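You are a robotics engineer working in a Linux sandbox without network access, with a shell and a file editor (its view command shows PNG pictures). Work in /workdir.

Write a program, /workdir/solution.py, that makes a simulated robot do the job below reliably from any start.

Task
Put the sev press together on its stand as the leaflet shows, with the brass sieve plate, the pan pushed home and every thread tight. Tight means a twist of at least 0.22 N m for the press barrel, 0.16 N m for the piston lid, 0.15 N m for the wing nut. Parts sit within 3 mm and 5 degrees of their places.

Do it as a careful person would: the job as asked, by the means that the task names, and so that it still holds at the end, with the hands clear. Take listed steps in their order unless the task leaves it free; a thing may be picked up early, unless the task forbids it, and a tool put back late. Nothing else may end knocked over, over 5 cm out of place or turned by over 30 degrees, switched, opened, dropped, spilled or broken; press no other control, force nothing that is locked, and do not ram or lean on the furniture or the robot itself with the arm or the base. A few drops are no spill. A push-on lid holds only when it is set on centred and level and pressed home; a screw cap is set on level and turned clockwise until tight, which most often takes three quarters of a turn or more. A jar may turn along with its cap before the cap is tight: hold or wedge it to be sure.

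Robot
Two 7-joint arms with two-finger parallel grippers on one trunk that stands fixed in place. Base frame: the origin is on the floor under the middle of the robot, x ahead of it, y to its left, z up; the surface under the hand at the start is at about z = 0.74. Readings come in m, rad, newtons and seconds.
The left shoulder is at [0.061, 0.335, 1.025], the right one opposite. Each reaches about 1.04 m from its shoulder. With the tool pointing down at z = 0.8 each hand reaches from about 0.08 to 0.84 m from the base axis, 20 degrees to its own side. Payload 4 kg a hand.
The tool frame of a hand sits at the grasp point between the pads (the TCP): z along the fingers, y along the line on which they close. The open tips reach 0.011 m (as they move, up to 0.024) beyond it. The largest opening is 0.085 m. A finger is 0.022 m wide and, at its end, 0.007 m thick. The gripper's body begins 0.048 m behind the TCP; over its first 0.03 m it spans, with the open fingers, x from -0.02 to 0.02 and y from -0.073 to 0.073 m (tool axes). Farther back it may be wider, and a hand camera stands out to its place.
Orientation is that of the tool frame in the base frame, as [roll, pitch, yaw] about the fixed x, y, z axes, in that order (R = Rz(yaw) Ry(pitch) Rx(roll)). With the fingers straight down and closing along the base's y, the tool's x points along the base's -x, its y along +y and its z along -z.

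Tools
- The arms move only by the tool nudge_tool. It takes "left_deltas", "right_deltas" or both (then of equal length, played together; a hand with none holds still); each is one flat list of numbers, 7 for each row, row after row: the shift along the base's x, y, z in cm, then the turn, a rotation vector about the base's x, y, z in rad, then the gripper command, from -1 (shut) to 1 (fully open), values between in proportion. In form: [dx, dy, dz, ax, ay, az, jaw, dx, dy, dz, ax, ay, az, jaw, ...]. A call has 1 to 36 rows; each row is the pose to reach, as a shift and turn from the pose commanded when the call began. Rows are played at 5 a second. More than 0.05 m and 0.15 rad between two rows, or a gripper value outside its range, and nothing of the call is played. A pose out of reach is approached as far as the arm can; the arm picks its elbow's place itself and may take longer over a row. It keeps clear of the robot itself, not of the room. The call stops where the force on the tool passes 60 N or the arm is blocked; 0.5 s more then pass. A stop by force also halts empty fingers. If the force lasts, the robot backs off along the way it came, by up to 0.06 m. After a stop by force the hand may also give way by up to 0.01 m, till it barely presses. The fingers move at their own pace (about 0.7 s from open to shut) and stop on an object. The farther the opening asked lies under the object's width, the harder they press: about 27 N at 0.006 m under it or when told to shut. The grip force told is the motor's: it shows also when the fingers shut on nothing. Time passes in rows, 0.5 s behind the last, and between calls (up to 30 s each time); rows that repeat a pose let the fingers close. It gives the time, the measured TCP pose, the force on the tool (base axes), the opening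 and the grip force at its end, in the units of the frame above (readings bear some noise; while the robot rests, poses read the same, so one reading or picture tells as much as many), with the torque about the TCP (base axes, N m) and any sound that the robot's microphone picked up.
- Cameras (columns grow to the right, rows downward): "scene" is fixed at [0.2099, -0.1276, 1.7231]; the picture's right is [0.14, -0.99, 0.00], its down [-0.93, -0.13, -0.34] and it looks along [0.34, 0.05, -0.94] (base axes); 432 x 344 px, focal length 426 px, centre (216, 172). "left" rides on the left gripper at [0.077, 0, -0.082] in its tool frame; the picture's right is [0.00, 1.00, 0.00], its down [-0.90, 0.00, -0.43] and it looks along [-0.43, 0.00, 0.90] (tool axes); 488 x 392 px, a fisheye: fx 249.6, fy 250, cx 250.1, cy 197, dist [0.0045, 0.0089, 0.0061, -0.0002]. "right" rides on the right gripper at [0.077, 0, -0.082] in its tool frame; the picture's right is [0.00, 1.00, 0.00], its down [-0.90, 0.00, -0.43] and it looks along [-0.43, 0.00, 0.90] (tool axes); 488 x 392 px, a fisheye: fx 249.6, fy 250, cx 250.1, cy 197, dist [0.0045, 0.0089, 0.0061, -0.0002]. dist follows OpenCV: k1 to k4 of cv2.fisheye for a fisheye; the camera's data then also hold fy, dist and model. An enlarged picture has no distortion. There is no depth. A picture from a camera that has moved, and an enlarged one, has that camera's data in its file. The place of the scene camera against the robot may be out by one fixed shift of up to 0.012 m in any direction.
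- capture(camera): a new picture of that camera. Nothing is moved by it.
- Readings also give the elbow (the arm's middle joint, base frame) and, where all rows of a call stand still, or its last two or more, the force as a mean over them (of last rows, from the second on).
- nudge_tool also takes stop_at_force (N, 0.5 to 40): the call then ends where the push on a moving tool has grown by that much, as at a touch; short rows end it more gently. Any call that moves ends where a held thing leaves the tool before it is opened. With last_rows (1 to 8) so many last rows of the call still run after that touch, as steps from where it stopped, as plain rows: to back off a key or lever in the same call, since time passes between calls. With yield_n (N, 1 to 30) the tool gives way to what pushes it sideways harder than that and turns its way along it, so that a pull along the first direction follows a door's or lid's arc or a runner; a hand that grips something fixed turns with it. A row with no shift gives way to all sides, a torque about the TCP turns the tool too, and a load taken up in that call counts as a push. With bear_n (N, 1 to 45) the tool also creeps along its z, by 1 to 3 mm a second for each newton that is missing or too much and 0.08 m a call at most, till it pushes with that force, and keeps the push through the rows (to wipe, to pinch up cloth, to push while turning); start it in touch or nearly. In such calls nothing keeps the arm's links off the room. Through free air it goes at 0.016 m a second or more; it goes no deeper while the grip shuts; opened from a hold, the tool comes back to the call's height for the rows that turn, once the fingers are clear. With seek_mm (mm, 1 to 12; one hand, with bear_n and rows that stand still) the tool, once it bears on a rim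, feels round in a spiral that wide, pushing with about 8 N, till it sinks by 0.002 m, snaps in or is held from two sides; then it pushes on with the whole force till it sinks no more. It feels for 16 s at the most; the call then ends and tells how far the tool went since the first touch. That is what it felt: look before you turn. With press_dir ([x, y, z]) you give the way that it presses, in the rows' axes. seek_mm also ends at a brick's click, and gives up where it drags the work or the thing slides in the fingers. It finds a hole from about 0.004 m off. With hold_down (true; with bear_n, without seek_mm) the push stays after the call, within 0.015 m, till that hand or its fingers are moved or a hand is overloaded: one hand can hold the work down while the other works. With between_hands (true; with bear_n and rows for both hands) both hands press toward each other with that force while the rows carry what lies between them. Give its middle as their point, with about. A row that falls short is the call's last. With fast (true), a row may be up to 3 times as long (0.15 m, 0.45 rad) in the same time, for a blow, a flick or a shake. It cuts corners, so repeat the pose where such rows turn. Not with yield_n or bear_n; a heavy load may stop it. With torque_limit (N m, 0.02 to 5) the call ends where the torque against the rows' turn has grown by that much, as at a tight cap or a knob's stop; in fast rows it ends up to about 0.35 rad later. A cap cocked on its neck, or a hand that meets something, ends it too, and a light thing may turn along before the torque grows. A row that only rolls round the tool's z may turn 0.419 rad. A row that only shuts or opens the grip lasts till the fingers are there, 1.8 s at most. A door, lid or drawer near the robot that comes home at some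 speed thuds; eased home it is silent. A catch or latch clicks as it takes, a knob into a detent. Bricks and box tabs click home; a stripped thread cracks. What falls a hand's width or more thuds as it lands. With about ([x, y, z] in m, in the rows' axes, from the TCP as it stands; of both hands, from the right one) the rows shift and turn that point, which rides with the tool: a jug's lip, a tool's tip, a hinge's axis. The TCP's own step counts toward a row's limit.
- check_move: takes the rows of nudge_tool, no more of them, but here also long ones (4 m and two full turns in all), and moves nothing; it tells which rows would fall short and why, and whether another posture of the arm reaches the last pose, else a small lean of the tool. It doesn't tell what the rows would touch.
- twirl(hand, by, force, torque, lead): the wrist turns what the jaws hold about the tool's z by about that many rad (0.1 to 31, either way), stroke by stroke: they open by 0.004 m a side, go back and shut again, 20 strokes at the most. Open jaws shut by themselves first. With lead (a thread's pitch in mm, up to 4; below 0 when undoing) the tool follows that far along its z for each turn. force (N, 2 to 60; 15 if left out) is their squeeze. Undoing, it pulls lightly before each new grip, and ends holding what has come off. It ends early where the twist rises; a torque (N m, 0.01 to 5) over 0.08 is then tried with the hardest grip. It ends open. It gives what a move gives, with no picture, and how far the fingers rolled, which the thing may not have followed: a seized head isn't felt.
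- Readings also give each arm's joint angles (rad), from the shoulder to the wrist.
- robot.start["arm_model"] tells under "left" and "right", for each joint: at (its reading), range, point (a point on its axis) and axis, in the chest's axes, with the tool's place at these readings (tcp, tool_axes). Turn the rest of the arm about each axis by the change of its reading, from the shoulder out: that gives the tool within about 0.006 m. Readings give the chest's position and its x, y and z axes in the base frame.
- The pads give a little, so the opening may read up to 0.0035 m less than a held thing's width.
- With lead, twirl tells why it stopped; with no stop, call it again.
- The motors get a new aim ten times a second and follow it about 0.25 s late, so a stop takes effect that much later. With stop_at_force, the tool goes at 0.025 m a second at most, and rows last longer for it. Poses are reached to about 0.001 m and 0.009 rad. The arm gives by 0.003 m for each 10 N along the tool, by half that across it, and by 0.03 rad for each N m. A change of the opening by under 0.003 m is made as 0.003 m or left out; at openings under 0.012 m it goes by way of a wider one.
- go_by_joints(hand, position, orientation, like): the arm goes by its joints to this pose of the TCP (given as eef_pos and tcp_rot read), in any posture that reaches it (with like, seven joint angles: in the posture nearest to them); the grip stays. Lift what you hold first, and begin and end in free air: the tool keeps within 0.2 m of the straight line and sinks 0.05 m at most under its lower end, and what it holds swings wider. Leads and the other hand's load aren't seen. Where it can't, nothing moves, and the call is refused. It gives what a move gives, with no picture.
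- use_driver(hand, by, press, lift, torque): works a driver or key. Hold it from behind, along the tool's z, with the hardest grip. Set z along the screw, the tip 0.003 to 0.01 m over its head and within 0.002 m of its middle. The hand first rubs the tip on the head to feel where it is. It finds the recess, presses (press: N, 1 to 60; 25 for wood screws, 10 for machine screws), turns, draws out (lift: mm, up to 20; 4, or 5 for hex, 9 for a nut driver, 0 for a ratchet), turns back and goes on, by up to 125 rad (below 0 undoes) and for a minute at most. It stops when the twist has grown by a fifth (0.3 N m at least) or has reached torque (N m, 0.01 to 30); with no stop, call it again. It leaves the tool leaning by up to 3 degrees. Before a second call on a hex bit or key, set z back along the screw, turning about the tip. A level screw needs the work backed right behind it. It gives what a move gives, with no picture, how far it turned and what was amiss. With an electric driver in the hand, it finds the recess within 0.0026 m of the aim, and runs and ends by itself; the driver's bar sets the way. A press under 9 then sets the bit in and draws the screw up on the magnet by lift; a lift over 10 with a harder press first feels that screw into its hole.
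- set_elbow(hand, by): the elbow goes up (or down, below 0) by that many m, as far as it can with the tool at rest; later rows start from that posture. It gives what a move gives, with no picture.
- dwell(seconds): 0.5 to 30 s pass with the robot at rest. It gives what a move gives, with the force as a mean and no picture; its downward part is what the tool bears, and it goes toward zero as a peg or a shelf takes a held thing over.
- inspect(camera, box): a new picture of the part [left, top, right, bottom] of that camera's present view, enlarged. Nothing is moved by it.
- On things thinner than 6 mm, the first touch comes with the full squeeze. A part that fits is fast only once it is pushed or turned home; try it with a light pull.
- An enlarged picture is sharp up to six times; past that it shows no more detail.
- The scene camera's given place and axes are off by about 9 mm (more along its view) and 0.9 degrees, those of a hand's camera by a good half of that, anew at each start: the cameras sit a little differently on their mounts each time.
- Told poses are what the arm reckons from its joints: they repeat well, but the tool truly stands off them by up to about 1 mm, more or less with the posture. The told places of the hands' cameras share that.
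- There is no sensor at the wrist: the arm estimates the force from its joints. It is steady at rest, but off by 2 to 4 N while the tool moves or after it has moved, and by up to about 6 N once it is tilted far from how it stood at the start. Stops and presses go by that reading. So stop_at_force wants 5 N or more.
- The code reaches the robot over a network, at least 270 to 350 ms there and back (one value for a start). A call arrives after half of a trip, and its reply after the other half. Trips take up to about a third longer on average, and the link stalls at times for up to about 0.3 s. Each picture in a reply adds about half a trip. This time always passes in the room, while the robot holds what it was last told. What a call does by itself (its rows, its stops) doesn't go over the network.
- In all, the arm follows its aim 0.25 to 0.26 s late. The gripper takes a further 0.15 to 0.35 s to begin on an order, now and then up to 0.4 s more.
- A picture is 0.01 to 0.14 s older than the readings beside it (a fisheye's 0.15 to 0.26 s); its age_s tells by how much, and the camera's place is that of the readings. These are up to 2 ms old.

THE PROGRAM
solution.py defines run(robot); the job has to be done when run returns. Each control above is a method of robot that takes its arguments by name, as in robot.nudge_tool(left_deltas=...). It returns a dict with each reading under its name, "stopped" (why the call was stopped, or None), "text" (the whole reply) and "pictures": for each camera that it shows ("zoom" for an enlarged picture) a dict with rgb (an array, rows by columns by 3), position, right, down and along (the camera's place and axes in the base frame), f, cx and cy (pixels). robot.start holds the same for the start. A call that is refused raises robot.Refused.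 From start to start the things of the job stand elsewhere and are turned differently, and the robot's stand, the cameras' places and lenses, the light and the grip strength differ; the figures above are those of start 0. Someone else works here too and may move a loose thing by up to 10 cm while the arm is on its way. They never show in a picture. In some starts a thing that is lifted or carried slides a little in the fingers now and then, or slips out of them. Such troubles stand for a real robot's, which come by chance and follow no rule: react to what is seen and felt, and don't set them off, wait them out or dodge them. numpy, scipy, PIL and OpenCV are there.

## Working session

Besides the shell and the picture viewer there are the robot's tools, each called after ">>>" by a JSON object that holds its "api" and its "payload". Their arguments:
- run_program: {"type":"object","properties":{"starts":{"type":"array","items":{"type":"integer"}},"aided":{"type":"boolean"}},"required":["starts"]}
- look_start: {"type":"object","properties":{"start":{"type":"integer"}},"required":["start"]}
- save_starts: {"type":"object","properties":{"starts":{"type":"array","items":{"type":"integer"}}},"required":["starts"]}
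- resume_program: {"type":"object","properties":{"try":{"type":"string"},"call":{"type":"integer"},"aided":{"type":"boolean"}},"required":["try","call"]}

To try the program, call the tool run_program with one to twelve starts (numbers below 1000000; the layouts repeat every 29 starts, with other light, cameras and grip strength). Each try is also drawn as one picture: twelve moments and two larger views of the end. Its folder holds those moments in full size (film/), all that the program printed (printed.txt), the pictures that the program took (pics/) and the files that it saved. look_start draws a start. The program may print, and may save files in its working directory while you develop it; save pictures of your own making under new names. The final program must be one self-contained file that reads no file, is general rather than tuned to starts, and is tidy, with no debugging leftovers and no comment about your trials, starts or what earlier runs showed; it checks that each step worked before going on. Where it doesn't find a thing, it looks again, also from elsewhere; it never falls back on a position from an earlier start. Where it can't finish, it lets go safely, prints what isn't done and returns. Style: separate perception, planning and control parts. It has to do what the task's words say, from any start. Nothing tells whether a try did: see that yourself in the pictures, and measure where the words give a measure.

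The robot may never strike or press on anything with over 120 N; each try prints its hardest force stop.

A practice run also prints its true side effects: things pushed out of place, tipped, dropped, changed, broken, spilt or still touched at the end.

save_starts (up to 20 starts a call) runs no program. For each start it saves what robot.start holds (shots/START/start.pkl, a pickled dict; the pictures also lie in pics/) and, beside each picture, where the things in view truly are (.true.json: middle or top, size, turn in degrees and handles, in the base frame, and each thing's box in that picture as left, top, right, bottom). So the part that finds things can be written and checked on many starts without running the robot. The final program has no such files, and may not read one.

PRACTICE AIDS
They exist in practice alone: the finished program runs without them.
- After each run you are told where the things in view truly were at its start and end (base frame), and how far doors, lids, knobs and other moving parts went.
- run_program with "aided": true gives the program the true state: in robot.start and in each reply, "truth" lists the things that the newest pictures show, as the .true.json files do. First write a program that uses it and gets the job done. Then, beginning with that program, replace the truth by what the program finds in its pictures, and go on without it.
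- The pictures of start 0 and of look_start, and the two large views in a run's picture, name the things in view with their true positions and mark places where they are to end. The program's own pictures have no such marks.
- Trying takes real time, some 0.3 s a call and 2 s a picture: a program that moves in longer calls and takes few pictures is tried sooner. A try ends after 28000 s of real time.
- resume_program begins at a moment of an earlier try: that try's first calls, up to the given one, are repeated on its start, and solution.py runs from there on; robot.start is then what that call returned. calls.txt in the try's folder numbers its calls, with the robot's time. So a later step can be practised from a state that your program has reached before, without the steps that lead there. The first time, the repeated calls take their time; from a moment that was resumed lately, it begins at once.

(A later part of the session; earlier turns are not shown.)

View /workdir/runs/095_start161/film.png

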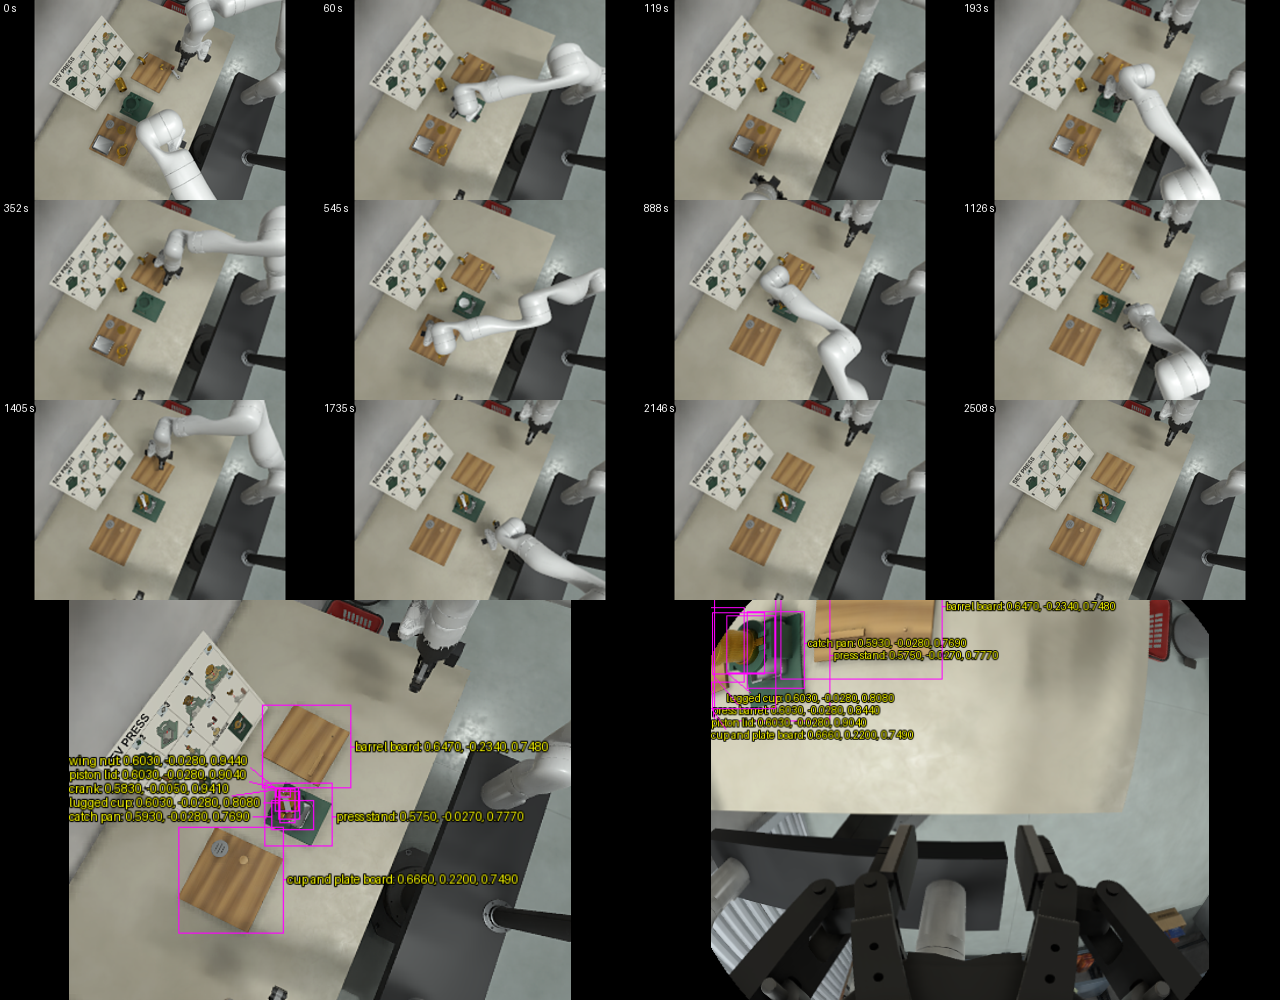

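```bash
cd /workdir && cmp solution.py runs/095_start161/solution.py && echo same; grep -n "#" solution.py | grep -v "=====" | head -30; grep -nE "open\(|pickle|imwrite|truth|dbg|sleep|start ?[0-9]|trial|earlier run" solution.py; awk 'length>120' solution.py | wc -l; sed -n 1,40p solution.py; ls runs/095_start161/film
```

```text
same
18:# Geometry
452:# Perception
991:# Planning
1589:# Control
2067:# The job
0
"""Assembles the sev press: pan, cup, sieve plate, barrel, lid, crank and wing nut on the stand.

The file has five parts: geometry (shapes of the things and the hand), perception (poses from
pictures), planning (reach, clearance, grasps), control (arm moves) and the job itself.
Poses are 4 x 4 matrices in the base frame. Shapes are written in mm; all else is in m.
"""
import functools
import itertools
import math
import re
from dataclasses import dataclass

import cv2
import numpy as np
from scipy.spatial.transform import Rotation

# ======================================================================================
# Geometry
# ======================================================================================

MM = 0.001
X, Y, Z = np.eye(3)
TABLE = 0.74
WIDEST = 0.085
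MOUNT = np.array([[0, -0.90254, -0.43061, 0.077], [1, 0, 0, 0], [0, -0.43061, 0.90254, -0.082], [0, 0, 0, 1]])
DOWN = np.diag([-1.0, 1.0, -1.0, 1.0])
BRASS, STEEL, GREEN, RED, WOOD, BLACK, PAPER = range(7)


def unit(v):
    v = np.asarray(v, float)
    return v / np.maximum(np.linalg.norm(v, axis=-1, keepdims=True), 1e-12)


def wrap(angle, period=2 * np.pi):
    return (angle + period / 2) % period - period / 2


def pose_of(rotation=None, position=(0, 0, 0)):
    pose = np.eye(4)
00_0s.png
01_60s.png
02_119s.png
03_193s.png
04_352s.png
05_545s.png
06_888s.png
07_1126s.png
08_1405s.png
09_1735s.png
10_2146s.png
11_2508s.png
```

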